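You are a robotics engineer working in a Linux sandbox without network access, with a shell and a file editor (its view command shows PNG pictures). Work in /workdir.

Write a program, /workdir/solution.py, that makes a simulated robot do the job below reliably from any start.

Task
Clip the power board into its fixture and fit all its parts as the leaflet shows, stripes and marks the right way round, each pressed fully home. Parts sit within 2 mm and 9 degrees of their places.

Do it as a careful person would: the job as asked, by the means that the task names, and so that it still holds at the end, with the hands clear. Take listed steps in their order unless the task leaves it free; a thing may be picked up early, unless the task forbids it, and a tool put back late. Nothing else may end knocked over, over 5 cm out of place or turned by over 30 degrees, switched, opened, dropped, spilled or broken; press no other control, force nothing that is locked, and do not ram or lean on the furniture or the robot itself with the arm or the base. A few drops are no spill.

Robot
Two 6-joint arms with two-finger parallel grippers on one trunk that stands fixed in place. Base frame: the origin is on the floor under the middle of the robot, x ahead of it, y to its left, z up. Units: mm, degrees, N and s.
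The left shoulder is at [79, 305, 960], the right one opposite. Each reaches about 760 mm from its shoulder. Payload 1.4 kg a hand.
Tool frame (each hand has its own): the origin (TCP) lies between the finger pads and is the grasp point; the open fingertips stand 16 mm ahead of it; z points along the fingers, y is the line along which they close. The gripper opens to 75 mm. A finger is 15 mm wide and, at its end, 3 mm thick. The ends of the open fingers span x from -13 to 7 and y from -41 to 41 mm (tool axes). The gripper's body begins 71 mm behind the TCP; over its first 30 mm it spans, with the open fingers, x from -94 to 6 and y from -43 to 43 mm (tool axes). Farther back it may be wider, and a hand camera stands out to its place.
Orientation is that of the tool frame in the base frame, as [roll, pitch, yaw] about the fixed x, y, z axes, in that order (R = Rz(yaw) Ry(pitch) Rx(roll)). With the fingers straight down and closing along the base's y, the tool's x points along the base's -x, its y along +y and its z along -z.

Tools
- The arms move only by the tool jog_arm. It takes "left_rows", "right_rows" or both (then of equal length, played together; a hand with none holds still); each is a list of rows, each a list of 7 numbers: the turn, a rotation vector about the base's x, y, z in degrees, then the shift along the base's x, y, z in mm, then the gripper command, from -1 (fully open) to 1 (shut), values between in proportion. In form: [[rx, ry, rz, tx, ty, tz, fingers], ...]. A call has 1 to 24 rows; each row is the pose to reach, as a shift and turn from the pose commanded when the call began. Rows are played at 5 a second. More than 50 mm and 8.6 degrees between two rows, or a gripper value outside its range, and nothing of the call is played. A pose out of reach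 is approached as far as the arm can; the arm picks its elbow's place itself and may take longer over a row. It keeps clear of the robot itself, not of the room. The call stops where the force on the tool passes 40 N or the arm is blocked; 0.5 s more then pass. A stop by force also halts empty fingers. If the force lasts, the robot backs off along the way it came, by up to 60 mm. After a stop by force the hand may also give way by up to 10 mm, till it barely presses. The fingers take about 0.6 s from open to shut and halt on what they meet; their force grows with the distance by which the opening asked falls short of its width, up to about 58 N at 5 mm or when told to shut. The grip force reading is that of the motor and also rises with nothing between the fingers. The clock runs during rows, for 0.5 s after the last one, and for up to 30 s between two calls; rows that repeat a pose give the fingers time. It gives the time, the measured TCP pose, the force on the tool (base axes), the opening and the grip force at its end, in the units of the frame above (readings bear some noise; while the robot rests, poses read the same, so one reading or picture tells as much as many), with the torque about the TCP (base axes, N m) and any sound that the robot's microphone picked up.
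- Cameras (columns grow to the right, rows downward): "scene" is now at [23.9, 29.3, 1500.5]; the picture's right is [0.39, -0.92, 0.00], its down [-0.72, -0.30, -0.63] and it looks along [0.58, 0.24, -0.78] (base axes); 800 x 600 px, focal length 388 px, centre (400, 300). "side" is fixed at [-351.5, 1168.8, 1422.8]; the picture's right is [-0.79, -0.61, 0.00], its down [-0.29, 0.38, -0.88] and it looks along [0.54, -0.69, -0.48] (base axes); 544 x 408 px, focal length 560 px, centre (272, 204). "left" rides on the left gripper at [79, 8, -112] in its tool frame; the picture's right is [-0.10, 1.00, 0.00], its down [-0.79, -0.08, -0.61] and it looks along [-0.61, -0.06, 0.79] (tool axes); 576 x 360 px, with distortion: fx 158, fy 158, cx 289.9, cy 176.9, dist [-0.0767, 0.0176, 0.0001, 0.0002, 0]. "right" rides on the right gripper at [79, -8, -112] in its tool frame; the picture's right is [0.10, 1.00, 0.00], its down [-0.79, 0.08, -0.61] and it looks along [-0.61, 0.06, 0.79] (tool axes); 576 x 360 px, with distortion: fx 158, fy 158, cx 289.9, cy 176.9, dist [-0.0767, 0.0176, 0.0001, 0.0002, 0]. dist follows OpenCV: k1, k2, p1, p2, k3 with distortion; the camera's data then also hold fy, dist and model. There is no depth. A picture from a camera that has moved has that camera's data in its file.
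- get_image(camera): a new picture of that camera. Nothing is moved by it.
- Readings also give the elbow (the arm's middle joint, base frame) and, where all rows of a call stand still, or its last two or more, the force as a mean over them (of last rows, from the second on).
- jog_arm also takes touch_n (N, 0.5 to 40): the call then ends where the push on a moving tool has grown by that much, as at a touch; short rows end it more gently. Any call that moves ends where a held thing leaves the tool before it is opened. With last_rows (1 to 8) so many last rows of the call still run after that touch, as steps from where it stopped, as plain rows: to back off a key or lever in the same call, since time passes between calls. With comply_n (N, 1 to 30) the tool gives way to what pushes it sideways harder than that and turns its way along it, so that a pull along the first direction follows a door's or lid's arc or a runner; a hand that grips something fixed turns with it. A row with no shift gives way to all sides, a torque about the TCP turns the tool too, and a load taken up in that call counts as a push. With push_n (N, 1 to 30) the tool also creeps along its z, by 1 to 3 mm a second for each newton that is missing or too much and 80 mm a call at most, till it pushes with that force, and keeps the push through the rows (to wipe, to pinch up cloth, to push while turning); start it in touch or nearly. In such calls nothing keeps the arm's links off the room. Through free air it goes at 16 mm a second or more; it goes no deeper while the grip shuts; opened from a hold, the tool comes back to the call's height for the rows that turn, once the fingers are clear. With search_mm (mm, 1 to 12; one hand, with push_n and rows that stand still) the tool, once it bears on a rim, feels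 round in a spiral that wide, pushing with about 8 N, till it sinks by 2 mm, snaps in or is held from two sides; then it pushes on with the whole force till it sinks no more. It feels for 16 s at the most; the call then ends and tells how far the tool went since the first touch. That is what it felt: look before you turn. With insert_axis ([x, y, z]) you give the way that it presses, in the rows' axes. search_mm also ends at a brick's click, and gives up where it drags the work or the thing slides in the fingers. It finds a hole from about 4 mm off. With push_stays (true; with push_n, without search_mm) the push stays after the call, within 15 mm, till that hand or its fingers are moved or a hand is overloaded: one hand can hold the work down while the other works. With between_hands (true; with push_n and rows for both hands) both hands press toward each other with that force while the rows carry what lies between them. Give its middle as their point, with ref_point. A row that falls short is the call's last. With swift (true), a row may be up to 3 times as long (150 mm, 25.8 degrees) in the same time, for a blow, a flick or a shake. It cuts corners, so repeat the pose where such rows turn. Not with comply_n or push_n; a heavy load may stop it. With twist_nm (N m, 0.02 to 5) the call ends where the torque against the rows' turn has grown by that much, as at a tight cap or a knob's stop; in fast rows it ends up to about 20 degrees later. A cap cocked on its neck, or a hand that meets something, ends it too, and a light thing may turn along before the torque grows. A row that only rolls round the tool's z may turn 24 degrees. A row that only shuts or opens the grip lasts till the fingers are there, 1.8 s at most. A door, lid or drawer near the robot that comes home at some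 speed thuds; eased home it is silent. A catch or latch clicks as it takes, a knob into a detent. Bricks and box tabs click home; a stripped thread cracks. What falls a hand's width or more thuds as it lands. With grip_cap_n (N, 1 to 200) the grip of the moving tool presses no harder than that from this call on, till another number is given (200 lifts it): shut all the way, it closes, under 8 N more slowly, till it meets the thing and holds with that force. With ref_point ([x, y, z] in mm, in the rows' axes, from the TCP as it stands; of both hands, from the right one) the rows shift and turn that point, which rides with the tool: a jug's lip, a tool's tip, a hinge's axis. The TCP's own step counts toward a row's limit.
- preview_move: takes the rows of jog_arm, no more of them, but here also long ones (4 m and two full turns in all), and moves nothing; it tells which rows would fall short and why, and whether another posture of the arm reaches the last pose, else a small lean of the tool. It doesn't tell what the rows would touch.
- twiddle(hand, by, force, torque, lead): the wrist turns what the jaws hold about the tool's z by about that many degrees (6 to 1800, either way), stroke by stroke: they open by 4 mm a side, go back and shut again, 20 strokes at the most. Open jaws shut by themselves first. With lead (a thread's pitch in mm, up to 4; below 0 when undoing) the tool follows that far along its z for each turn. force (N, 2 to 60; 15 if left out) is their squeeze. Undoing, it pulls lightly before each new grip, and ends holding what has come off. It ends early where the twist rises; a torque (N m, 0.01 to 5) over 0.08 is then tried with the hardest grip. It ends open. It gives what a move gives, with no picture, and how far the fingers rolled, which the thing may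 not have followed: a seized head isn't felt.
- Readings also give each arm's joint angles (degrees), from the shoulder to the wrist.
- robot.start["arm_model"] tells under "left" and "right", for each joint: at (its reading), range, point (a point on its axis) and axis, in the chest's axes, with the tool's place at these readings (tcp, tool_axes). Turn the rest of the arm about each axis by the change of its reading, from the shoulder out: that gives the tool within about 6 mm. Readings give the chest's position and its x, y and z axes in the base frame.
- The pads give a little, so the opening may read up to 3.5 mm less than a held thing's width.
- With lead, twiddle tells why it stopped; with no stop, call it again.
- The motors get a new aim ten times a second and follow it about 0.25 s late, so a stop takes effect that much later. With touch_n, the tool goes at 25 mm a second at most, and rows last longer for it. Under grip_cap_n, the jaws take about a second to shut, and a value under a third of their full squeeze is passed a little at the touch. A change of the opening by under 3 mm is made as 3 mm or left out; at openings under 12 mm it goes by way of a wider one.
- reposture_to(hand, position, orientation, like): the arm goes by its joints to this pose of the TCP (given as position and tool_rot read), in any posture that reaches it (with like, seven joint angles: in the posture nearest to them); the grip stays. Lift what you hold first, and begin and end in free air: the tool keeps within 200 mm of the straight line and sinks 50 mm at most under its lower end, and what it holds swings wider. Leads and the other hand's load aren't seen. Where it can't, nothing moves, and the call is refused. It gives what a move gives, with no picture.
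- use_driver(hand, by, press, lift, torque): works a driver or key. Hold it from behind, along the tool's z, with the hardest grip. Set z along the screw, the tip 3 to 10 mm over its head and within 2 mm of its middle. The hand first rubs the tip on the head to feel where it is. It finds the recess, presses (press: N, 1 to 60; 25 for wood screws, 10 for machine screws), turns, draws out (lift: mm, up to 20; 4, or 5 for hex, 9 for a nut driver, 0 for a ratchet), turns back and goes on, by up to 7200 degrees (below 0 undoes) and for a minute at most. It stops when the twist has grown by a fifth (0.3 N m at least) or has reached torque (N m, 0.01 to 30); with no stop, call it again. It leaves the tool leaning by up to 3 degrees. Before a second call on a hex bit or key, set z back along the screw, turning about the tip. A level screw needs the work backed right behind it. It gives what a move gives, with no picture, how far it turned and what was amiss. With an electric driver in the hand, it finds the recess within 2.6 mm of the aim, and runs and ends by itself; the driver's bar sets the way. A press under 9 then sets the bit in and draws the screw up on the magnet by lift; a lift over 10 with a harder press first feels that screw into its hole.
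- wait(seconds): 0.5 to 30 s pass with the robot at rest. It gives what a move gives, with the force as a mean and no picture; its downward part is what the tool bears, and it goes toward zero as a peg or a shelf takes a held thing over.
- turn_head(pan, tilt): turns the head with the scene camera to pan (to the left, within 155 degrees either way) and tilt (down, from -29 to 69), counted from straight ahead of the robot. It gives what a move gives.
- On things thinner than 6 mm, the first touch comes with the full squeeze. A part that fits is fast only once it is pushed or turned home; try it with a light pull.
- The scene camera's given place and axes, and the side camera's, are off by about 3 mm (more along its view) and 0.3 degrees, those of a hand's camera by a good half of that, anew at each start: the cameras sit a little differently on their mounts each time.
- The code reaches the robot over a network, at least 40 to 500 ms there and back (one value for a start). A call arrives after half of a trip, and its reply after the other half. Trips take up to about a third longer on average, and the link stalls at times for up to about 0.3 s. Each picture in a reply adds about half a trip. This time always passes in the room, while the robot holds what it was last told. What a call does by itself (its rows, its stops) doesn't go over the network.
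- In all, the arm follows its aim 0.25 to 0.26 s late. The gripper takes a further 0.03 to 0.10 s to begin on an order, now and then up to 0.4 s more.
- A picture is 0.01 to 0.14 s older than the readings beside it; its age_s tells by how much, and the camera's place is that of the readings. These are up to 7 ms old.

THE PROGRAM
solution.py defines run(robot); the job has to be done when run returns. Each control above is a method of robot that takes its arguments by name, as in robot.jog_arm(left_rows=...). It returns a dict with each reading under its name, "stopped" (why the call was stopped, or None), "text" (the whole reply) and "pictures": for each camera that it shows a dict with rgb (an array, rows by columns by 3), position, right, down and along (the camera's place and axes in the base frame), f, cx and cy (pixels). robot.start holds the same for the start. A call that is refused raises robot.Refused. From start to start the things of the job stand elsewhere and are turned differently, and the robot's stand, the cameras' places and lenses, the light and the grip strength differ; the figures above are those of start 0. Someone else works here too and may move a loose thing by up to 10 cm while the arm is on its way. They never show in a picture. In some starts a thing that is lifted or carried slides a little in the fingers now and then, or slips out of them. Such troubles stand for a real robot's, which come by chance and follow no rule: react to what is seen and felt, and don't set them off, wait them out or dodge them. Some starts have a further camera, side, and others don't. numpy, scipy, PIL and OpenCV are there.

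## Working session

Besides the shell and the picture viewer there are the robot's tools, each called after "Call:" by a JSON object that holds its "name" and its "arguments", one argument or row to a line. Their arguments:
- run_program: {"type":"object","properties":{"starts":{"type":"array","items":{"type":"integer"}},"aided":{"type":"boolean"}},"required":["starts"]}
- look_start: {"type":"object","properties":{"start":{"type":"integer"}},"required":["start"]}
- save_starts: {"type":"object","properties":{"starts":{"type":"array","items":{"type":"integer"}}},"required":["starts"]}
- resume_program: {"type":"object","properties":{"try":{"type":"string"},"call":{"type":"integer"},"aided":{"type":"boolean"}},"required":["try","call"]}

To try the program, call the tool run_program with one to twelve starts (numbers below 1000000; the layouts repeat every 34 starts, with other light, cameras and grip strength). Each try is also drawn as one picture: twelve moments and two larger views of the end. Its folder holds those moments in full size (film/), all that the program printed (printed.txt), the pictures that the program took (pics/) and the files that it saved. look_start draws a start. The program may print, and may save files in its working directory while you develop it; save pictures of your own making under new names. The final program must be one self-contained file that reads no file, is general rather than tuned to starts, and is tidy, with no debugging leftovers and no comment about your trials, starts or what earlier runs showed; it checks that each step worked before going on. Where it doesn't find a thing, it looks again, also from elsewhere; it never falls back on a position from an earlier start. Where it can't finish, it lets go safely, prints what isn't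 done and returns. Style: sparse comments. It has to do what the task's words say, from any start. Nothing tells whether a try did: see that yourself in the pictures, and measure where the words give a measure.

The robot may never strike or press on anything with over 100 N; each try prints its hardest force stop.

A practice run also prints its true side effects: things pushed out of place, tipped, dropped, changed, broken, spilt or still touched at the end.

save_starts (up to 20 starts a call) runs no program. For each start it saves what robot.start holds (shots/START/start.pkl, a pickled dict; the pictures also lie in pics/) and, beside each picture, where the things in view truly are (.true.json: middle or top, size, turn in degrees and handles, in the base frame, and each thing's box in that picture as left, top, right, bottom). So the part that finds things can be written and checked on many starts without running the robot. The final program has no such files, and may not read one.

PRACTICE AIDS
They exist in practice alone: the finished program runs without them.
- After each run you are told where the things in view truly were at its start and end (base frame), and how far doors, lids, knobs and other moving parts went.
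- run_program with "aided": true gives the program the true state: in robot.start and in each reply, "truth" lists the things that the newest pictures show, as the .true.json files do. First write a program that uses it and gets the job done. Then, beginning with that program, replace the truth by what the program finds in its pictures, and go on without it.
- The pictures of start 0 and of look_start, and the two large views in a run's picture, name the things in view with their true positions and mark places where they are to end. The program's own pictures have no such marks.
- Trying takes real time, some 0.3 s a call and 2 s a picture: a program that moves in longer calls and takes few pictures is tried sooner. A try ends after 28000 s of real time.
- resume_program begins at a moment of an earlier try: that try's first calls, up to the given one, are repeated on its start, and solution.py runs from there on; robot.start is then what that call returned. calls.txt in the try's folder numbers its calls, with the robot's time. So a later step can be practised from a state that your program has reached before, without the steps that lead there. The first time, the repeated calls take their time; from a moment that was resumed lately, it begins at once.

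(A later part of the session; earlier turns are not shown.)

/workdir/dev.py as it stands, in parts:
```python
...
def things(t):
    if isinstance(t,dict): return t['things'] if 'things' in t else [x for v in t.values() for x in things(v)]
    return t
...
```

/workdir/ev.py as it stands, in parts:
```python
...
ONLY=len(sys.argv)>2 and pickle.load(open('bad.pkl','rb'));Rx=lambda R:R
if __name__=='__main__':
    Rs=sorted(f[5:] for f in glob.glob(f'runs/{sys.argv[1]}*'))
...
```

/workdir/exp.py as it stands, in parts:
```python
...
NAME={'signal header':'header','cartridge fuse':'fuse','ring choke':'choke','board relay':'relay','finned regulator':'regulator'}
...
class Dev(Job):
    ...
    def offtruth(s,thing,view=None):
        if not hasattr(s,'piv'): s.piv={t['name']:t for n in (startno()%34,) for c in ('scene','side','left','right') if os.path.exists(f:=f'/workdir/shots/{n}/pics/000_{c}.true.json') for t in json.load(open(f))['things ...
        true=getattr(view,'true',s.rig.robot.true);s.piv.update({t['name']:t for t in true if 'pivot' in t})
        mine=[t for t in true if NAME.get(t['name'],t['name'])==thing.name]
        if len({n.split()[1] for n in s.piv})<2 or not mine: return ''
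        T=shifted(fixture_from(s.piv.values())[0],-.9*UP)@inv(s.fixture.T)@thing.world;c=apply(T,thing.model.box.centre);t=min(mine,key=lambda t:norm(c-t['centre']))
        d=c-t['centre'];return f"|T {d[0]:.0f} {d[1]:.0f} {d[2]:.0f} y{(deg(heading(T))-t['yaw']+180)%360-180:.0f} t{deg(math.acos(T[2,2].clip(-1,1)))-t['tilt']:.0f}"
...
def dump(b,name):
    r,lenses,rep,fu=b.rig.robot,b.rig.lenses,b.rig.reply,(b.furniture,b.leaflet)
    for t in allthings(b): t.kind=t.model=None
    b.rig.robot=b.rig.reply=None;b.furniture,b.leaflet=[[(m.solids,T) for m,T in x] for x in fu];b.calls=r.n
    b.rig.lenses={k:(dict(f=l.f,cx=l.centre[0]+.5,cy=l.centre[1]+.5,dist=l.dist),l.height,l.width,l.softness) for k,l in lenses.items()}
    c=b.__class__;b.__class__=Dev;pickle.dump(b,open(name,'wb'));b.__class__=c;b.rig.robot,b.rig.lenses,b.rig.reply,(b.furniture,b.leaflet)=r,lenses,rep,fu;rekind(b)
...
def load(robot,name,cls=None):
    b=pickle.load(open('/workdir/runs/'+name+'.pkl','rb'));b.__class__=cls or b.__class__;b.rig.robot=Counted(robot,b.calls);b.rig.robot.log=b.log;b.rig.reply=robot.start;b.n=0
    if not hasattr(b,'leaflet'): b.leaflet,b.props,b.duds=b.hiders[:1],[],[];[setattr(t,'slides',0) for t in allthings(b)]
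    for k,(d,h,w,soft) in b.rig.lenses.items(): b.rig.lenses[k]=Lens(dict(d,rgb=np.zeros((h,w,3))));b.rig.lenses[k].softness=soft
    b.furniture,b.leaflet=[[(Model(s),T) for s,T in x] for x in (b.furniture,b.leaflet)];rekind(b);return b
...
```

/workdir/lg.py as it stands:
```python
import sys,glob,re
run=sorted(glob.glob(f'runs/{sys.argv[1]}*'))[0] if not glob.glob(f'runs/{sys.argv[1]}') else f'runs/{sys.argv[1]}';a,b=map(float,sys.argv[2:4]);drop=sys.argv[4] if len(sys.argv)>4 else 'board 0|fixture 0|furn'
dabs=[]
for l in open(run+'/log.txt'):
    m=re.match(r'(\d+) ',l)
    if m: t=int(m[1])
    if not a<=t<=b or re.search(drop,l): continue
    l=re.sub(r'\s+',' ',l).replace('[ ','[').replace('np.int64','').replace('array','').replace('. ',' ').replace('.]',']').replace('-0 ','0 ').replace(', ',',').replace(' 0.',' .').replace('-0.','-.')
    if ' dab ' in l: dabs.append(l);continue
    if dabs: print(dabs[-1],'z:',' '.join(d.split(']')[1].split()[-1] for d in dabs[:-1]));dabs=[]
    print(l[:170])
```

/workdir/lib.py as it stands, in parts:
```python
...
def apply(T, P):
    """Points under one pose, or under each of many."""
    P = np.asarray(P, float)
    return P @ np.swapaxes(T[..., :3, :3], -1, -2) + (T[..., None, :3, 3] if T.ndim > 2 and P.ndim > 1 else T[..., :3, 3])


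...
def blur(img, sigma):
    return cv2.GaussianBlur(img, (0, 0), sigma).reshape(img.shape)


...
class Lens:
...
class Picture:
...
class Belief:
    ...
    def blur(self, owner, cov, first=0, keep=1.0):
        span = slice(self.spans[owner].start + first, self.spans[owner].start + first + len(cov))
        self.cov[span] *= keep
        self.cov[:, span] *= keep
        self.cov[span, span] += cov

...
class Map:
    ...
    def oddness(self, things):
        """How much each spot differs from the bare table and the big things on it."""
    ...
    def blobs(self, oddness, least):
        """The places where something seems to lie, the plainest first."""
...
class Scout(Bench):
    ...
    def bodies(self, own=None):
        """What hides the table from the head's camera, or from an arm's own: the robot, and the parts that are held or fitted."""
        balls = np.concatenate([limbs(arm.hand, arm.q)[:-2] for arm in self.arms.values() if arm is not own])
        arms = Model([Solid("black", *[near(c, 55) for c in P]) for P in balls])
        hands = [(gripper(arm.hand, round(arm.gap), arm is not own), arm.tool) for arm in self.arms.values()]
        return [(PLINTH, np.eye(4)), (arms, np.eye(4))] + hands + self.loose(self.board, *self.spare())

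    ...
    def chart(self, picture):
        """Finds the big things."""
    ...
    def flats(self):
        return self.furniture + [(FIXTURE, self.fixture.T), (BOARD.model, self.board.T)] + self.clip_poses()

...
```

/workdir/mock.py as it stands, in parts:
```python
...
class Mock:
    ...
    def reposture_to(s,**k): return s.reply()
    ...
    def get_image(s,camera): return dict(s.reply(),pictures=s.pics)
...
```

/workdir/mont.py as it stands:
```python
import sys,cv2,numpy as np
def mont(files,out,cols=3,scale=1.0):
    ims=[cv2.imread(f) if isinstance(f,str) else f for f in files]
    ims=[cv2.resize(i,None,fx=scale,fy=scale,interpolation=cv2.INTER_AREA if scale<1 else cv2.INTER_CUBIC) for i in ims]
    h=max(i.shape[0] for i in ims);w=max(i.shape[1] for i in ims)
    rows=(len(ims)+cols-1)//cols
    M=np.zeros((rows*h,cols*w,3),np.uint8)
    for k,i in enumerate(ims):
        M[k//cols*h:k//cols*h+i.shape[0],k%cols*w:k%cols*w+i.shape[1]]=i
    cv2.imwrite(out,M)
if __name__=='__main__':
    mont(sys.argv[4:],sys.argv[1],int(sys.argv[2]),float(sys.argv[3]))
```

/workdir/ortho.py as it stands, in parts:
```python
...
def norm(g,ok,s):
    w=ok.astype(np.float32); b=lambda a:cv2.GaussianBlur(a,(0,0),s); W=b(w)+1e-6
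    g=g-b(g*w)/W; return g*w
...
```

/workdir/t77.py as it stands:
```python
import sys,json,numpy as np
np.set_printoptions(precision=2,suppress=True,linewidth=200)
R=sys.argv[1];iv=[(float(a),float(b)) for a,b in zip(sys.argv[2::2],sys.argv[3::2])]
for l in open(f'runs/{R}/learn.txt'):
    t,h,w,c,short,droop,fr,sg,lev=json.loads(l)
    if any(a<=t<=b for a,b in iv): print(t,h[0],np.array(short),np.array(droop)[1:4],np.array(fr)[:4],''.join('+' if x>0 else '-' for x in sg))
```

```bash
cd /workdir; cat > t91.py <<'E'
from vz2 import *
from multiprocessing import Pool
class Fake:
    def __init__(s,n): s.start=pickle.load(open(f'/workdir/shots/{n}/start.pkl','rb'))
def truths(n):
    out=[]
    for c in ('scene','side','left','right'):
        if os.path.exists(f:=f'/workdir/shots/{n}/pics/000_{c}.true.json'):
            for t in things(json.load(open(f))['things']):
                if NAME.get(t['name'],t['name']) in KINDS and all(norm(np.subtract(t['centre'],o['centre']))>3 for o in out): out.append(t)
    return out
def one(R):
    n=int(R.split('start')[1])%34
    lens,cam,qs=pickle.load(open(R+'/scene001.pkl','rb'));rgb=cv2.imread(R+'/scene001.png')[...,::-1]
    b=Job(Fake(n))
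    for h,q in qs.items(): b.arms[h].q=q
    picture=Picture(Lens(dict(lens,rgb=rgb)),rgb,cam)
    b.chart(replace(picture,others=b.bodies()))
    view=Map(replace(picture,others=b.bodies()+b.leaflet));odd=view.oddness(b.flats())*b.top
    return R,n,odd.astype(np.float32),b.fixture.T,truths(n),view.picture.rgb.astype(np.uint8)
if __name__=='__main__':
    Rs=[os.path.dirname(f) for f in sorted(glob.glob('runs/04[0126]*/scene001.pkl')+glob.glob('runs/038*/scene001.pkl'))]
    with Pool(2) as p: pickle.dump(p.map(one,Rs,1),open('odd.pkl','wb'))
E
grep -n "def things" -A5 dev.py; time python t91.py 2>&1 | tail -5
```

```text
45:def things(t):
46-    if isinstance(t,dict): return t['things'] if 'things' in t else [x for v in t.values() for x in things(v)]
47-    return t
48-def fixture_from(tr):
49-    c={t['name']:np.array(t['pivot']) for t in tr if 'pivot' in t}
50-    A=np.array([CL[k] for k in c],float);B=np.array([c[k][:2] for k in c]);a,bb=A-A.mean(0),B-B.mean(0)
real	2m33.389s
user	4m47.529s
sys	0m1.425s
```

```bash
cd /workdir; cat > t92.py <<'E'
from vz2 import *
for R,n,odd,F,true,rgb in pickle.load(open('odd.pkl','rb')):
    st=blur(np.minimum(odd,30),2.5);places=Map.blobs(Map,odd,3.5) if 0 else []
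    s=st.copy();out=[]
    Q=np.abs(apply(inv(F),Map.POINTS)[...,:2]);zone=(Q<(140,100)).all(2);s*=zone
    while s.max()>3.5 and len(out)<12:
        sp=cv2.minMaxLoc(s)[3];P=Map.POINTS[sp[1],sp[0]];t=min(true,key=lambda t:norm(t['centre'][:2]-P[:2]));d=norm(t['centre'][:2]-P[:2])
        fl=(Q[sp[1],sp[0]]<(95,60)).all();out.append((NAME.get(t['name'],t['name'])[:2] if d<(22 if 'fuse' in t['name'] else 45) else '')+('_' if fl else '')+f'{s.max():.0f}');cv2.circle(s,sp,15,0,-1)
    weak=[f"{NAME.get(t['name'],t['name'])[:3]}{v:.0f}{'F' if Map.at(zone,np.array(t['centre'],float)) else ''}" for t in true if (v:=Map.at(cv2.dilate(st,np.ones((11,11))),np.array(t['centre'],float)))<15]
    print(R[6:8],n,*out,'|',*weak)
E
python t92.py | sort -k2 -n
```

```text
40 0 re_29 sm_14 fu_8 6 6 5 5 _5 _5 4 4 _4 | sma11F lar0
46 0 re_29 sm_12 fu_9 7 7 5 _5 4 _4 4 4 _4 | sma12F lar0
46 1 fo_30 re_30 la_26 fo9 _8 fo_8 _8 8 7 7 6 ch6 | fus13
38 2 la_28 fu10 8 8 6 6 6 6 5 5 _5 _5 | fus9F
42 2 la_28 10 7 6 5 _5 5 _5 5 5 la_5 la_4 | fus9F
46 2 la_28 fu8 8 8 6 6 6 _5 5 _5 _5 la_5 | fus8F
38 3 tr_30 tr_28 sm_28 tr_10 re9 tr9 9 9 8 7 7 7 |
40 3 tr_30 tr_29 sm_28 tr_10 10 9 tr8 8 7 re7 7 sm7 |
46 3 tr_30 sm_29 tr_24 re17 14 tr11 tr10 10 _9 tr_9 _8 8 |
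38 4 la_27 sm_27 sm_25 fu22 la_7 _6 6 _5 5 5 sm_5 5 | rel12
46 4 la_27 sm_26 sm_26 fu25 la_6 _6 5 5 5 _5 5 sm_4 | rel13
46 5 la_29 tr18 11 9 9 6 5 5 5 5 _5 _5 |
46 6 re_28 sm_27 re21 fu_15 re12 sm11 la9 re8 re7 7 sm6 re_6 |
40 7 re_30 9 8 8 he8 5 5 5 he5 5 4 4 |
41 7 re_30 8 8 he8 7 6 6 5 5 4 he4 4 |
46 7 re_30 he11 7 7 7 6 he5 5 5 4 4 _4 |
42 8 re_30 sm_22 tr12 fo10 7 tr7 he6 5 he5 _5 5 5 |
38 9 he17 la13 8 he7 7 6 he6 la6 6 re6 5 5 |
40 9 he17 la12 10 8 8 he7 7 la7 6 6 re6 6 |
41 9 he18 la12 12 9 9 he8 6 re6 la6 6 6 5 |
40 10 re_29 sm_19 fo7 la6 _5 5 5 5 5 _4 re4 _4 |
41 10 re_29 sm_19 fo8 la7 _5 5 5 5 _5 4 4 _4 |
42 12 re_30 sm_16 sm11 la8 7 re_7 6 re6 5 _5 _5 _4 |
38 13 la_29 re20 la11 la_5 _5 _5 _4 _4 4 4 4 4 | rel0 reg11F
40 13 la_29 re20 la9 8 _5 5 5 5 _4 la_4 4 _4 | rel0 reg11F
41 13 la_29 re20 la9 8 _5 5 5 5 _4 la_4 4 _4 | rel0 reg11F
42 13 la_30 re19 7 re7 la7 _5 _4 _4 _4 re_4 la4 4 | rel0 reg11F
38 15 la_27 sm23 fu20 ch17 la_8 7 7 7 7 6 6 6 |
40 17 fo10 8 7 7 fo6 6 5 5 4 4 4 4 |
41 17 fo11 8 7 7 fo6 6 5 5 5 4 4 4 |
38 18 ch_28 sm_27 la15 la11 10 8 tr8 7 ch7 7 6 6 |
40 22 re_30 la_29 he_20 fu_18 la13 re10 la7 la7 7 7 6 la6 |
38 23 la_30 re_30 ch_29 sm_27 fu15 7 7 6 6 la_6 5 ch_5 | rel14
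38 24 la_29 re_29 13 re_12 7 7 7 7 6 re6 6 5 |
40 24 la_30 re_29 13 re_11 7 6 6 6 6 6 re5 5 |
38 25 la_30 8 7 7 6 6 la6 5 5 5 la_4 4 |
40 25 la_30 8 la7 6 6 6 6 5 la_5 5 4 4 |
38 26 fu_20 he_17 12 8 7 7 6 6 6 5 re5 5 |
```

```bash
cd /workdir; D='board 0|fixture 0|furn|shift|press|belongs'; python lg.py 046_start137 90 175 "$D" | cut -c1-130 | head -24; echo; python lg.py 046_start143 80 150 "$D" | cut -c1-130 | head -24; echo; python lg.py 046_start140 76 400 "$D|weigh" | cut -c1-130 | head -60
```

```text
90 ident 18 [466.4 -29.6] large ca 974 m0.74 p0.92 | 
90 weigh 24 [(0,0,135),(12,0,99),(1,0,91),(7,0,87)] 
90 == 1 empty the fixture call 41 cpu 39 MB 207 
108 see 19 r relay .78 293 .96 [-1 2 1 3 1 1] |T 1 -1 -1 y1 t-1 
116 see 20 r relay .96 179 .64 [-1 -1 0 -1 0 -1] |T 1 0 -2 y0 t-1 
117 see 21 r relay .95 215 .7 [0 0 0 -1 0 0] |T 2 0 -2 y0 t-1 
120 seize right True 12.2 13 [0 -.4 0 .1 0 .2] 
122 weigh 4 [(0,0,174),(3,-50,175),(1,-50,175),(2,-50,164)] 
122 see 22 r relay .95 171 .83 [-1 0 1 0 2 0] |T 2 2 0 y0 t-3 
130 weigh 4 [(0,0,69),(3,-49,61),(1,-49,48),(2,-59,43)] 
130 see 23 r relay .96 70 .45 [-4 1 0 0 0 -1] |T -1 1 -1 y-1 t0 
135 weigh 2 [(0,0,470),(1,-56,87)] 
135 see 24 r relay .84 471 .87 [1 1 0 0 1 2] |T 0 0 -1 y1 t1 
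138 see 25 r four-way .89 1013 .96 [0 0 1 0 0 0] |T -1 0 0 y0 t0 
145 see 26 r four-way .16 -221 .0 [0 0 0 0 0 0] |T 54 -17 1 y-4 t8 
145 see 27 r four-way .06 -236 .01 [0 0 0 0 0 0] |T 54 -17 1 y-4 t8 
149 see 28 r four-way .0 -401 .01 [0 0 0 0 0 0] |T 54 -17 1 y-4 t8 
149 see 29 r four-way -.01 -402 .01 [0 0 0 0 0 0] |T 54 -17 1 y-4 t8 
149 ident 30 [502 -127.8] 
156 see 31 r four-way .05 -362 .01 [0 0 0 0 0 0] |T 54 -17 1 y-4 t8 
156 see 32 r four-way .05 -364 .01 [0 0 0 0 0 0] |T 54 -17 1 y-4 t8 
156 ident 33 [502 -127.8] 
156 TROUBLE the four-way terminal is not where it was @set_aside.pick.check 
166 weigh 6 [(2,-47,160),(3,-56,145),(4,-54,39),(0,0,-86)] 

80 ident 16 [480.8 -32.7] relay 600 m0.83 p0.82 | 
80 weigh 7 [(0,0,326),(4,0,174),(6,0,170),(5,0,162)] 
80 == 1 empty the fixture call 38 cpu 23 MB 196 
93 see 17 r relay .83 447 .93 [2 -1 0 1 0 1] |T 2 -3 -2 y1 t2 
101 see 18 r relay .93 195 .75 [-1 -2 0 0 0 -1] |T 1 0 -2 y1 t2 
106 see 19 r relay .93 188 .78 [0 0 0 0 0 0] |T 2 0 -2 y1 t2 
112 seize right True 12.2 13 [0 .5 0 .2 0 0 ] 
114 weigh 4 [(0,0,51),(1,-50,68),(3,-50,50),(2,-50,45)] 
114 see 20 r relay .66 43 .77 [-1 0 1 0 1 0] |T 1 1 -2 y0 t3 
125 weigh 4 [(0,0,138),(1,-32,91),(2,-56,71),(3,-50,65)] 
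125 see 21 r relay .96 140 .48 [2 -1 0 -1 1 0] |T -1 2 -1 y0 t1 
140 see 22 l relay .09 -334 .02 [0 0 0 0 0 0] |T 51 -23 6 y-30 t-89 
140 see 23 l relay .09 -323 .02 [0 0 0 0 0 0] |T 51 -23 6 y-30 t-89 
140 ident 24 [333.4 99.9] 
145 see 25 l relay .08 -334 .02 [0 0 0 0 0 0] |T 51 -23 6 y-30 t-89 
145 see 26 l relay .07 -336 .02 [0 0 0 0 0 0] |T 51 -23 6 y-30 t-89 
145 ident 27 [333.4 99.9] 
145 TROUBLE the relay is not where it was @set_aside.put_down.check 

83 ident 17 [413.1 -59.6] header 453 m0.93 p0.95 | fuse 489 m0.92 p0.95 | 
95 ident 18 [413.1 -59.6] fuse 318 m0.77 p0.82 | header 341 m0.73 p0.65 | 
112 ident 19 [469.5 96.6] large ca 1567 m0.52 p0.77 | 
132 ident 20 [417.6 37.6] small ca 336 m0.79 p0.81 | 
132 == 1 empty the fixture call 46 cpu 64 MB 223 
146 see 21 l large cap .4 -126 .41 [0 0 0 0 0 0] |T -5 0 1 y0 t0 
146 see 22 l large cap .4 -128 .41 [0 0 0 0 0 0] |T -5 0 1 y0 t0 
146 ident 23 [464 97.9] large ca 1862 m0.62 p0.91 | 
166 see 24 l large cap .6 -26 .69 [0 -1 0 -2 3 -17] |T -2 0 -1 y-9 t-3 
170 see 25 l large cap .63 118 .91 [0 1 0 -1 -4 7] |T -2 0 -2 y-1 t-1 
180 see 26 l large cap .84 145 .8 [1 0 -3 0 -1 1] |T 0 1 -2 y1 t-1 
181 see 27 l large cap .79 129 .86 [0 0 1 0 0 1] |T 0 1 -2 y0 t-1 
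184 seize left True 23.7 25 [0.9 -.1 0 0 -.3 0 ] 
185 see 28 l large cap .83 85 .8 [0 0 0 -3 -1 0] |T 0 0 -2 y0 t1 
202 see 29 l large cap .86 225 .9 [-2 0 -2 0 0 9] |T -1 -1 0 y0 t0 
210 see 30 l large cap .69 666 .9 [0 0 -1 -1 0 0] |T -1 -1 0 y0 t1 
224 see 31 r small cap .48 34 .69 [0 3 0 0 -3 0] |T 4 -1 -3 y-1 t-1 
231 see 32 r small cap .72 64 .87 [-2 0 0 0 2 -12] |T 6 0 -5 y-176 t-2 
234 see 33 r small cap .12 -336 -.16 [0 0 0 0 0 0] |T 6 0 -5 y-176 t-2 
234 see 34 r small cap .61 257 .63 [1 -8 -1 -3 -5 14] |T 0 -4 -3 y7 t3 
246 see 35 r small cap .68 39 .65 [1 1 3 -3 2 2] |T 0 0 -3 y2 t2 
248 see 36 r small cap .54 66 .77 [0 -1 0 0 0 0] |T -1 -1 -2 y2 t2 
254 seize right True 14.7 16 [-.4 -.8 0 .2 -.1 0 ] 
256 see 37 r small cap .7 59 .76 [2 -1 0 -5 -8 0] |T -1 -1 -2 y20 t12 
267 see 38 r small cap .8 72 .78 [0 -1 -1 2 2 -20] |T -2 -1 0 y0 t1 
274 see 39 r small cap .54 48 .56 [1 4 1 1 0 1] |T -3 1 -3 y0 t1 
285 see 40 l small cap .19 -204 .01 [0 0 0 0 0 0] |T -8 -82 -3 y56 t15 
285 see 41 l small cap .17 -209 .02 [0 0 0 0 0 0] |T -8 -82 -3 y56 t15 
285 ident 42 [416.9 38.8] 
291 see 43 l small cap .25 -211 .01 [0 0 0 0 0 0] |T -8 -82 -3 y56 t15 
291 see 44 l small cap .23 -207 .01 [0 0 0 0 0 0] |T -8 -82 -3 y56 t15 
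291 ident 45 [416.9 38.8] 
291 TROUBLE the small capacitor is not where it was @attempt.clear_fixture.check 
306 see 46 r header .53 -21 -.03 [0 0 0 0 0 0] |T -53 318 2 y92 t6 
306 see 47 r header .53 -22 -.02 [0 0 0 0 0 0] |T -53 318 2 y92 t6 
306 ident 48 [410.4 -62.3] header 355 m0.68 p0.76 | fuse 275 m0.60 p0.82 | 
315 see 49 r header .52 40 .46 [0 0 0 0 0 0] |T -43 327 -1 y-134 t39 
315 see 50 r header .54 44 .38 [0 0 0 0 0 0] |T -43 327 -1 y-134 t39 
315 ident 51 [416.8 -52.7] 
324 see 52 r header .56 7 .13 [0 0 0 0 0 0] |T -43 327 -1 y-134 t39 
324 see 53 r header .56 10 .12 [0 0 0 0 0 0] |T -43 327 -1 y-134 t39 
324 ident 54 [416.8 -52.7] 
324 TROUBLE the header is not where it was @attempt.clear_fixture.check 
347 ident 57 [426.7 115.9] small ca 860 m0.79 p0.91 | 
361 see 58 l small cap .78 133 .83 [-1 -1 0 -3 2 -2] |T 0 1 0 y2 t-2 
369 see 59 l small cap .9 123 .9 [0 0 1 1 -2 -1] |T 0 2 0 y-1 t-2 
370 see 60 l small cap .88 138 .87 [0 0 0 0 0 0] |T 0 2 0 y-1 t-3 
374 seize left True 14.1 16 [-1.3 -.6 0 0 .1 0 ] 
376 see 61 l small cap .77 56 .77 [0 0 0 -3 -1 0] |T -1 1 -1 y-2 t-5 
386 see 62 l small cap .71 40 .69 [-1 -2 5 -4 -5 -2] |T -2 2 0 y-8 t-6 
391 see 63 l small cap .79 97 .7 [0 0 -1 2 5 -12] |T -1 1 0 y-3 t-2 
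396 see 64 l small cap .43 -206 -.17 [0 0 0 0 0 0] |T -1 1 0 y-3 t-2 
396 see 65 l small cap .39 -234 -.1 [0 0 0 0 0 0] |T -1 1 0 y-3 t-2 
396 ident 66 [300.2 150.5] small ca 830 m0.76 p0.78 | 
```

```bash
cd /workdir; grep -n "get to where\|go in" runs/046_start138/log.txt runs/046_start141/log.txt | cut -c1-110; t=$(grep -m1 "get to where" runs/046_start138/log.txt | cut -d' ' -f1); python t77.py 046_start138 $((t-16)) $t;  t=$(grep  "get to where" runs/046_start138/log.txt | tail -1| cut -d' ' -f1); python t77.py 046_start138 $((t-13)) $t | head -5; t=$(grep -m1 "get to where" runs/046_start141/log.txt | cut -d' ' -f1); python t77.py 046_start141 $((t-16)) $t | head -6;  python lg.py 046_start141 908 1285 'board 0|fixture 0|furn|press|belongs|sits' | cut -c1-150 | head -70
```

```text
runs/046_start138/log.txt:759:2132 TROUBLE the left hand doesn't get to where it should @gauge.meet.travel
runs/046_start138/log.txt:760:2157 TROUBLE the left hand doesn't get to where it should @gauge.meet.travel
runs/046_start138/log.txt:802:2275 TROUBLE the left hand doesn't get to where it should @fit_part.fetch.pick
runs/046_start141/log.txt:390:1218 TROUBLE the small capacitor doesn't go in @go_on_to.fill.fit_part
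runs/046_start141/log.txt:469:1403 TROUBLE the left hand doesn't get to where it should @gauge.meet.travel
2116.3 l [ 0.86  3.44 -0.58 -1.97 -5.55 -0.29] [-0.04 -0.17  0.1 ] [0.25 0.78 0.43 0.51] ++-+++
2118.2 l [ 0.68  2.67 -0.04 -1.29 -6.41 -0.32] [ 0.64 -0.28 -0.3 ] [0.32 1.05 0.47 0.35] ++----
2120.2 l [ 0.59  2.5   0.   -0.62 -6.65 -0.14] [ 0.86 -0.29 -0.69] [0.37 1.34 0.48 0.51] ++----
2121.9 l [ 0.43  2.39 -0.12 -0.1  -7.37 -0.21] [ 0.86 -0.29 -0.86] [0.37 1.34 0.48 0.51] ++----
2123.6 l [ 0.33  2.35 -0.16  0.21 -7.5   0.14] [ 0.86 -0.33 -0.86] [0.37 1.34 0.49 0.51] ++----
2125.3 l [ 0.28  2.21  0.14 -0.   -7.71 -0.41] [ 0.86 -0.38 -0.8 ] [0.37 1.34 0.51 0.49] ++-+--
2127.1 l [ 0.21  2.15 -0.    0.29 -7.86 -0.41] [ 0.86 -0.34 -0.8 ] [0.37 1.34 0.49 0.49] +++---
2128.8 l [ 0.13  2.18  0.   -0.   -8.08 -0.33] [ 0.86 -0.34 -0.71] [0.37 1.34 0.49 0.45] ++-+--
2130.5 l [ 0.09  2.17 -0.38  0.76 -8.31 -0.35] [ 0.86 -0.34 -0.71] [0.37 1.34 0.49 0.45] +++---
2262.9 l [ 0.02 -0.1   0.5  -0.28  0.36  0.06] [-0.12 -0.09  0.  ] [0.28 0.76 0.42 0.51] +-+--+
2264.8 l [ 0.22 -0.04  0.06  0.04  0.41  0.05] [-0.13 -0.05 -0.02] [0.28 0.77 0.44 0.51] +++-+-
2266.3 l [ 0.08 -0.25 -0.09 -0.62  0.58  0.24] [-0.14 -0.04 -0.01] [0.3  0.76 0.44 0.51] ++--++
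2267.2 l [-0.   -0.19 -0.04 -0.75  0.36  0.07] [-0.18 -0.06 -0.14] [0.3  0.74 0.45 0.51] +---++
2268.2 l [-0.15 -0.    0.   -1.03  0.28  0.24] [-0.24 -0.07 -0.36] [0.3  0.77 0.45 0.51] ----++
1392.2 l [-0.01  1.85  0.33 -2.57  0.52 -0.12] [ 0.09 -0.09 -0.39] [0.32 0.86 0.42 0.42] ++--++
1393.4 l [-0.    1.65  0.3  -1.84  0.56  0.  ] [ 0.46 -0.03 -0.86] [0.32 1.01 0.39 0.51] +++-+-
1394.6 l [-0.    1.48  0.34 -1.65  0.5   0.  ] [ 0.86  0.06 -0.86] [0.32 1.21 0.43 0.51] +++-+-
1395.8 l [-0.    1.32  0.39 -1.44  0.55  0.19] [ 0.86  0.16 -0.86] [0.32 1.34 0.47 0.51] +++-++
1397.0 l [ 0.    1.4   0.19 -1.24  0.63  0.04] [ 0.86  0.28 -0.86] [0.32 1.34 0.51 0.51] -++-++
1398.2 l [ 0.    1.4   0.03 -0.82  0.39 -0.  ] [ 0.86  0.34 -0.86] [0.32 1.34 0.54 0.51] -++-++
908 see 161 l fuse .89 289 .94 |T 0 1 -1 y0 t-69 
908 == 11 fit the small capacitor call 392 cpu 240 MB 262 
913 weigh 7 [(4,-47,111),(0,0,60),(3,-34,92),(6,-17,63)] 
913 see 162 r small cap .65 22 .46 [0 -3 0 -6 2 14] |T 3 -1 -1 y-178 t2 
917 weigh 4 [(2,-5,51),(0,0,31),(1,-3,-39),(3,-17,-82)] 
917 see 163 r small cap .68 51 .84 [0 0 0 0 1 3] |T 3 -1 0 y3 t1 
921 weigh 2 [(0,0,159),(1,-14,-1)] 
921 see 164 r small cap .68 138 .61 [0 0 0 -2 2 6] |T 2 -2 0 y1 t2 
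921 plan small capacitor 5.45 left ((16),([1.4,-13.4,7.6,-68 ,-75.6,-62.8])) 
934 see 165 r small cap .77 49 .41 [0 0 -2 1 -3 -1] |T 1 -1 0 y4 t2 
937 see 166 r small cap .72 14 .52 [0 0 0 0 1 0] |T 1 -1 -1 y3 t2 
941 seize right True 14.6 16 [0.3 .1 0 0 -.1 0 ] 
943 weigh 24 [(0,0,37),(11,-50,48),(13,-50,45),(8,-50,44)] 
943 see 167 r small cap .56 35 .2 [0 0 0 0 0 0] |T 0 -1 -1 y0 t1 
943 weigh 15 [(0,0,33),(8,-39,42),(10,-42,43),(5,-42,43)] 
943 see 168 r small cap .59 38 .19 [0 0 0 0 0 0] |T 0 -1 -1 y0 t1 
961 weigh 16 [(0,0,-1),(15,-15,-12),(11,-4,-23),(6,-30,-8)] 
961 see 169 r small cap .54 -9 .08 [0 0 0 0 0 0] |T -8 -11 0 y1 t0 
961 weigh 8 [(0,0,-2),(7,-25,-11),(1,-44,-2),(6,-26,-20)] 
961 see 170 r small cap .53 -11 .08 [0 0 0 0 0 0] |T -8 -11 0 y1 t0 
976 weigh 6 [(2,-53,35),(5,-34,12),(1,-44,-2),(3,-46,-51)] 
976 see 171 l small cap .36 -277 .41 [0 0 0 0 0 0] |T -8 -11 0 y-179 t0 
976 weigh 3 [(0,0,-283),(2,-4,-293),(1,-29,-297)] 
976 see 172 l small cap .35 -278 .41 [0 0 0 0 0 0] |T -8 -11 0 y-179 t0 
976 ident 173 [296.5 49.1] small ca 1028 m0.51 p0.73 | fuse 305 m0.86 p0.70 | 
976 weigh 24 [(0,0,18),(1,0,18),(10,0,9),(23,0,7)] 
992 weigh 7 [(0,0,111),(1,0,102),(4,-12,108),(6,-11,95)] 
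992 see 174 l small cap .75 111 .72 [0 -1 -1 -1 1 -2] |T 0 -1 -1 y-179 t-1 
998 weigh 4 [(1,-9,30),(0,0,9),(3,-26,16),(2,-15,-4)] 
998 see 175 l small cap .56 13 .73 [0 0 0 0 -1 -18] |T 0 -1 -1 y180 t0 
998 plan small capacitor 4.06 right ((16),([10.9,5.7,2.4,21.7,-87.7,21.8])) 
1019 weigh 4 [(0,0,15),(1,-11,10),(3,-31,22),(2,-41,18)] 
1019 see 176 r small cap .76 12 .66 [0 0 -1 0 0 -1] |T 0 0 -1 y-180 t-1 
1021 see 177 r small cap .6 32 .68 [0 0 0 0 1 -1] |T -1 -1 -1 y-178 t-1 
1024 seize right True 14.4 16 [-.1 .1 0 .1 0 0 ] 
1038 weigh 24 [(0,0,121),(4,-50,136),(7,-50,133),(9,-50,127)] 
1038 see 180 l small cap .69 98 .61 [1 1 -1 1 0 24] |T -1 0 -1 y-9 t0 
1038 weigh 11 [(0,0,112),(2,-35,106),(9,-53,113),(4,-48,97)] 
1038 see 181 r small cap .87 111 .77 [0 1 1 1 -1 4] |T -2 1 0 y-9 t2 
1038 see 182 r small cap .86 110 .78 [0 1 1 1 -1 4] |T -2 1 0 y-9 t2 
1049 weigh 3 [(0,0,130),(1,-40,72),(2,-52,38)] 
1049 see 185 l small cap .5 45 .81 [0 -1 0 -1 0 7] |T 0 0 0 y-25 t1 
1049 see 186 r small cap .88 79 .82 [0 0 0 0 0 0] |T 0 0 0 y-25 t1 
1049 see 187 r small cap .89 89 .82 [0 0 0 0 0 0] |T 0 0 0 y-25 t1 
1049 gauged [10.6 -1.5 2.1 -6.5 -87.5 -4.4] moved [1.2 1 .1 1.9 -1.7 34.9] 
1049 plan small capacitor inf 1.85 None 
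1057 see 189 r small cap .86 96 .58 |T 0 1 -1 y-14 t-1 
1057 see 190 r small cap .78 57 .59 |T 0 1 -1 y-14 t-1 
1057 shift 1.65 
1057 see 192 l small cap .97 137 .65 [0 0 0 0 0 0] |T 0 1 -1 y-14 t-1 
1060 see 194 l small cap .95 145 .76 [0 0 0 0 0 0] |T 0 1 -1 y-14 t-1 
1062 see 196 l small cap .95 147 .75 [0 0 0 0 0 0] |T 0 1 -1 y-14 t-1 
1070 seize left True 14.4 16 [0.6 .2 0 0 -.1 0 ] 
1078 see 199 r small cap .89 127 .86 [0 0 2 -1 0 -10] |T 1 1 0 y-33 t0 
1078 see 200 l small cap .73 8 .94 [0 0 -1 1 0 0] |T 1 0 0 y-33 t0 
1078 see 201 l small cap .65 4 .92 [0 0 -1 1 0 0] |T 1 0 0 y-33 t0 
1087 see 204 r small cap .76 114 .82 [1 -1 1 -1 0 4] |T -1 0 1 y-17 t1 
1087 see 205 l small cap .75 80 .87 [0 0 0 0 0 0] |T -1 0 1 y-17 t0 
1087 see 206 l small cap .76 89 .88 [0 0 0 0 0 0] |T -1 0 1 y-17 t0 
1087 gauged [1.4 -2.6 31.7 -135 88.7 33.4] moved [-.1 -.3 .6 -.6 -.3 -5.9] 
1087 plan small capacitor .17 inf None 
1098 see 208 l small cap .78 108 .94 |T 0 1 0 y-18 t-1 
1098 see 209 l small cap .79 105 .94 |T 0 1 0 y-18 t-1 
1098 shift .46 
1214 dab 18 [0.3 1.9 -.2] [-1 1.1 -.2 4.8] 5.62  z: 5.9 5.8 5.8 5.7 5.7 5.6 5.6 5.5 5.4 5.4 5.3 5.4 5.3 5.2 5.2 5.1 5.1
1218 TROUBLE the small capacitor doesn't go in @go_on_to.fill.fit_part 
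1230 weigh 24 [(0,0,223),(12,-5,218),(11,-5,154),(13,-5,139)] 
1230 see 230 r small cap .94 219 .88 [1 -1 4 -1 0 13] |T -2 -1 2 y-5 t0 
1230 weigh 2 [(1,-10,0),(0,0,-24)] 
1230 see 231 l small cap .17 -47 .46 [0 0 0 0 0 0] |T -2 -1 2 y-5 t0 
```

```bash
cd /workdir; D='board 0|fixture 0|furn|shift|press|belongs|weigh'; python lg.py 046_start141 1360 1425 "$D" | cut -c1-130 | head -24; echo; python lg.py 046_start138 2085 2185 "$D" | cut -c1-130 | head -24; awk '$2>1378 && $2<1394' runs/046_start141/calls.txt | tr '\n' ';'; awk '$2>2098 && $2<2145' runs/046_start138/calls.txt | tr '\n' ';'; ls runs/046_start141/film runs/046_start138/film | tr '\n' ' '; sed -n 100,197p src/a_geometry.py
```

```text
1367 seize left True 14.4 16 [0 .9 0 .1 0 0 ] 
1403 TROUBLE the left hand doesn't get to where it should @gauge.meet.travel 
1419 see 278 r small cap .68 44 .5 [-3 0 0 1 18 8] |T 0 0 1 y9 t8 
1419 see 279 l small cap .73 47 .88 [0 0 0 1 -8 -1] |T 1 -2 2 y11 t2 
1419 see 280 l small cap .91 150 .92 [0 0 0 1 -8 -1] |T 1 -2 2 y11 t2 

2085 see 439 l regulator .82 107 .87 [0 0 0 0 0 0] |T 0 1 -1 y-2 t-1 
2088 see 440 l regulator .78 107 .87 [0 0 0 0 0 0] |T 0 1 0 y-2 t-2 
2095 seize left True 21.8 23 [-.4 -1.6 -.3 -.4 0 .6] 
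2132 TROUBLE the left hand doesn't get to where it should @gauge.meet.travel 
2157 TROUBLE the left hand doesn't get to where it should @gauge.meet.travel 
2174 see 441 l regulator .84 204 .79 [1 1 0 -3 -1 -2] |T 0 1 0 y-2 t3 
2184 see 442 r regulator .84 748 .71 [-1 2 0 2 1 2] |T 1 1 -1 y0 t0 
638 1381.2 s jog_arm;639 1384.8 s jog_arm;640 1386.1 s jog_arm;641 1387.4 s jog_arm;642 1388.7 s jog_arm;643 1390.0 s jog_arm;644 1392.2 s jog_arm;645 1393.4 s jog_arm;940 2099.9 s preview_move;941 2105.4 s jog_arm;942 2109.3 s jog_arm;943 2110.4 s jog_arm;944 2111.5 s jog_arm;945 2112.7 s jog_arm;946 2113.9 s jog_arm;947 2116.3 s jog_arm;948 2118.2 s jog_arm;949 2120.2 s jog_arm;950 2121.9 s jog_arm;951 2123.6 s jog_arm;952 2125.3 s jog_arm;953 2127.1 s jog_arm;954 2128.8 s jog_arm;955 2130.5 s jog_arm;956 2132.2 s jog_arm;957 2134.1 s jog_arm;958 2135.6 s jog_arm;959 2136.8 s preview_move;960 2141.9 s jog_arm;961 2142.9 s reposture_to;962 2144.4 s jog_arm;runs/046_start138/film: 00_0s.png 01_60s.png 02_190s.png 03_282s.png 04_429s.png 05_693s.png 06_969s.png 07_1268s.png 08_1560s.png 09_1821s.png 10_2241s.png 11_2743s.png  runs/046_start141/film: 00_0s.png 01_97s.png 02_299s.png 03_618s.png 04_1062s.png 05_1613s.png 06_2007s.png 07_2641s.png 08_2860s.png 09_3061s.png 10_3298s.png 11_3482s.png def angle(A, B):
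    return deg(np.arccos(np.clip(((A[..., :3, :3] * B[..., :3, :3]).sum((-1, -2)) - 1) / 2, -1, 1)))


def heading(T):
    return math.atan2(T[1, 0], T[0, 0])


def aim(yaw, lean, roll=0.0):
    """Tool orientation: its camera looks toward yaw, and the fingers lean that way from straight down."""
    return rz(rad(yaw)) @ rx(rad(roll)) @ ry(rad(180 - lean))


# ---------------------------------------------------------------- arm

LIMITS = rad([[-148, 173], [-88, 118], [28, 175], [-88, 88], [-88, 88], [-118, 118]])
UPPER, FORE, BEND = 264.0, math.hypot(245, 60), math.atan2(60, 245)
FLANGE = np.array([44, 0, 166.3])
LINK_MASSES = 1.2, 1.0, 0.45, 0.4, 0.6
LINK_CENTRES = (0, 0, 132), (-50, 0, 120), (0, 0, 55), (0, 0, 35), (-40, 0, -85)
GIVE = rad([0, 0.06, 0.03, 0.4, 0.3, 0.3])
BACKLASH = rad([0.19, 0.06, 0.02, 0.02, 0.05, 0.07])
FRICTION = rad([0.23, 0.84, 0.41, 0.32, 0.41, 0.34])
STIFFNESS = np.array([80.0, 80, 80, 10, 10, 10])


def links(hand, q):
    """Frames at the shoulder, the elbow, the wrist's two joints and the TCP."""
    s, q = SIDE[hand], np.moveaxis(q, -1, 0)
    R = rz(-s * q[0])
    shoulder = pose(R @ ry(q[1]), [60, s * 300, 960] + R @ [20, 0, 0])
    elbow = shoulder @ pose(ry(q[2]), [0, 0, UPPER])
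    wrist = elbow @ pose(ry(q[3]), [-60, 0, 245])
    swivel = wrist @ pose(rx(-s * q[4]), [0, 0, 74])
    R = rz(-s * q[5])
    return shoulder, elbow, wrist, swivel, swivel @ pose(R, R @ FLANGE)


def forward(hand, q):
    return links(hand, q)[-1]


def inverse(hand, T):
    """Joint angles for tool poses; out of reach, the elbow comes out beyond its limit."""
    s, R = SIDE[hand], T[..., :3, :3]
    x, y, z = np.moveaxis(T[..., :3, 3] - R @ FLANGE - (60, s * 300, 960), -1, 0)
    turn = np.arctan2(y, x)
    M = rz(-turn) @ R
    pitch = np.arctan2(M[..., 0, 2], M[..., 2, 2]) % (2 * math.pi)
    r, z = np.hypot(x, y) - 20 - 74 * np.sin(pitch), z - 74 * np.cos(pitch)
    c = np.clip((r * r + z * z - UPPER ** 2 - FORE ** 2) / (2 * UPPER * FORE), -1, 1)
    bend = np.arccos(c)
    lift = np.arctan2(r, z) - np.arctan2(FORE * np.sin(bend), UPPER + FORE * c)
    return np.stack([-s * turn, lift, bend + BEND, pitch - lift - bend - BEND,
                     s * np.arcsin(np.clip(M[..., 1, 2], -1, 1)), -s * np.arctan2(M[..., 1, 0], M[..., 1, 1])], -1)


def berth(hand, q):
    """Room between a hand and the space round the trunk that the robot keeps it out of."""
    balls = np.array([(x, y, -78, 35) for x in (-81, -6) for y in (-30, 30)] + [(-44, 0, -150, 36), (40, 0, -122, 30), (88, 0, -124, 22)])
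    beyond = np.abs(apply(forward(hand, q), balls[:, :3]) - (0, 0, 842)) - (166, 445, 38)
    return (norm(np.maximum(beyond, 0), axis=-1) - balls[:, 3]).min(-1)


def slack(hand, q):
    """Degrees, roughly, to the nearest joint limit or the trunk."""
    return np.minimum(deg(np.minimum(q - LIMITS[:, 0], LIMITS[:, 1] - q).min(-1)), berth(hand, q) / 2 + 2)


def limbs(hand, q):
    """Middles of balls, about 50 mm in radius, that fill an arm from its upper half on; the last two are the hand."""
    frames = links(hand, q)
    spots = ([(0, 0, 110), (0, 0, 190)], [(0, 0, 0), (-55, 0, 60), (-60, 0, 120), (-60, 0, 180)], [(0, 0, 0)], [(0, 0, 0)],
             [(-44, 0, -90), (0, 0, -10)])
    return np.concatenate([apply(T, P) for T, P in zip(frames, spots)], -2)


def axes(hand, frames):
    """Direction of each joint's axis, and a point on it."""
    s, (shoulder, elbow, wrist, swivel, tool) = SIDE[hand], frames
    ways = [(0, 0, -s), shoulder[:3, 1], elbow[:3, 1], wrist[:3, 1], -s * swivel[:3, 0], -s * tool[:3, 2]]
    return np.array(ways), np.array([(60, s * 300, 960)] + [T[:3, 3] for T in (shoulder, elbow, wrist, swivel, swivel)])


def sag(hand, q):
    """How far the arm's weight bends each joint beyond its reading."""
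    frames = links(hand, q)
    ways, points = axes(hand, frames)
    centres = np.array([apply(T, c) for T, c in zip(frames, LINK_CENTRES)])
    moments = np.cross(centres - points[:, None], -9.81e-3 * UP) * (np.arange(1, 6) >= np.arange(6)[:, None])[..., None]
    return GIVE * np.einsum("jk,jlk,l->j", ways, moments, LINK_MASSES)


def mount(hand):
    """The hand camera in the tool frame."""
    s = SIDE[hand]
    along, right = unit([-0.6088, -0.0598 * s, 0.791]), unit([-0.0598 * s, 0.6088, 0])
    return pose(np.stack([right, np.cross(along, right), along], 1), [78.6, 7.4 * s, -112])
```

```bash
cd /workdir; cat > solution.py <<'E'
import cv2,pickle
def run(robot):
    print({k:v for k,v in robot.start.items() if 'joint' in k or 'force' in k or 'position' in k or 'torque' in k})
    pickle.dump({k:v for k,v in robot.start.items() if k!='pictures'},open('r.pkl','wb'))
    for c in ('scene','side','left','right'):
        try: cv2.imwrite(c+'.png',robot.get_image(camera=c)['pictures'][c]['rgb'][...,::-1])
        except Exception as e: print(c,str(e)[:50])
    try: robot.reposture_to(hand='left',position=robot.start['left_position'],orientation=robot.start['left_tool_rot'])
    except Exception as e: print(str(e)[:300])
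E
```

```text
(no output)
```

Call:
{"name": "resume_program", "arguments": {
  "try": "046_start141",
  "call": 646,
  "aided": true
}}

```text
start 141: the program ran to its end; ended at 1396 s after 5 calls; force stops 0; side effects: pb small1 is still touched; picture: runs/047_start141/film.png
truly, at the start (base frame, mm): power board middle [619.0, 277.0, 767.0], turned -119.0 degrees; signal header middle [285.0, -306.0, 746.0], turned 33.0 degrees; small capacitor middle [321.0, -498.0, 748.0], turned 169.0 degrees; small capacitor middle [275.0, -216.0, 748.0], turned -94.0 degrees; board relay middle [427.0, -195.0, 753.0], turned 53.0 degrees; board relay middle [295.0, -81.0, 753.0], turned -129.0 degrees; ring choke middle [438.0, 152.0, 756.0], turned -124.0 degrees; transformer middle [319.0, -142.0, 759.0], turned 15.0 degrees; three-way terminal middle [299.0, 214.0, 747.0], turned -100.0 degrees; four-way terminal middle [252.0, -413.0, 747.0], turned 73.0 degrees; large capacitor middle [344.0, 109.0, 752.0], turned 158.0 degrees; large capacitor middle [426.0, -33.0, 754.0], turned 5.0 degrees; finned regulator middle [640.0, -94.0, 751.0], turned 173.0 degrees; cartridge fuse middle [340.0, 3.0, 745.0], turned -23.0 degrees; front left swing clip middle [454.0, 80.0, 759.0], turned to 0.0 degrees (shut 0.0, open 90.0); narrow kitting plate middle [400.0, 284.0, 744.0], turned -97.0 degrees
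truly, at the end (base frame, mm): power board middle [473.0, -31.0, 760.0], turned -97.0 degrees; signal header middle [456.0, -113.0, 757.0], turned -96.0 degrees; small capacitor middle [368.0, -109.0, 892.0], turned 157.0 degrees; small capacitor middle [462.0, -62.0, 762.0], turned -98.0 degrees; board relay middle [427.0, -195.0, 753.0], turned 53.0 degrees; board relay middle [295.0, -81.0, 753.0], turned -129.0 degrees; ring choke middle [474.0, 35.0, 763.0], turned -97.0 degrees; transformer middle [319.0, -142.0, 759.0], turned 15.0 degrees; three-way terminal middle [299.0, 214.0, 747.0], turned -100.0 degrees; four-way terminal middle [252.0, -413.0, 747.0], turned 73.0 degrees; large capacitor middle [344.0, 109.0, 752.0], turned 158.0 degrees; large capacitor middle [561.0, -263.0, 752.0], turned 113.0 degrees; finned regulator middle [640.0, -94.0, 751.0], turned 173.0 degrees; cartridge fuse middle [468.0, -15.0, 766.0], turned -97.0 degrees; front right swing clip middle [433.0, -133.0, 759.0], turned to 90.0 degrees (shut 0.0, open 90.0); back right swing clip middle [489.0, -139.0, 759.0], turned to 90.0 degrees (shut 0.0, open 90.0)
truly, parts that move: front left swing clip turns from 0 (shut) to 90 (open) degrees: 0 at the start, 0 to 90 on the way, 90 at the end; front right swing clip turns from 0 (shut) to 90 (open) degrees: 0 at the start, 0 to 90 on the way, 90 at the end; back right swing clip turns from 0 (shut) to 90 (open) degrees: 0 at the start, 0 to 90 on the way, 90 at the end; back left swing clip turns from 0 (shut) to 90 (open) degrees: 0 at the start, 0 to 90 on the way, 90 at the end
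{'left_position': [374.3, -101.8, 905.3], 'left_force': [-4.3, 4.4, 5.8], 'left_torque': [0.14, -0.25, 0.19], 'left_grasp_force': 59.1, 'left_joint angles': [38.9, 37.8, 0.0, 83.8, 27.7, 58.0, 46.4], 'right_position': [405.3, -48.3, 872.1], 'right_force': [2.5, -2.7, -5.6], 'right_torque': [0.33, 0.24, 0.03], 'right_grasp_force': 0.1, 'right_joint angles': [18.4, 45.9, 0.0, 78.7, 60.5, 53.4, 59.7], "left joints allow a turn about the tool's z of": [60.0, -70.0], 'chest position': [-0.1, 0.1, 959.9]}
it found no way there; nothing moved
```

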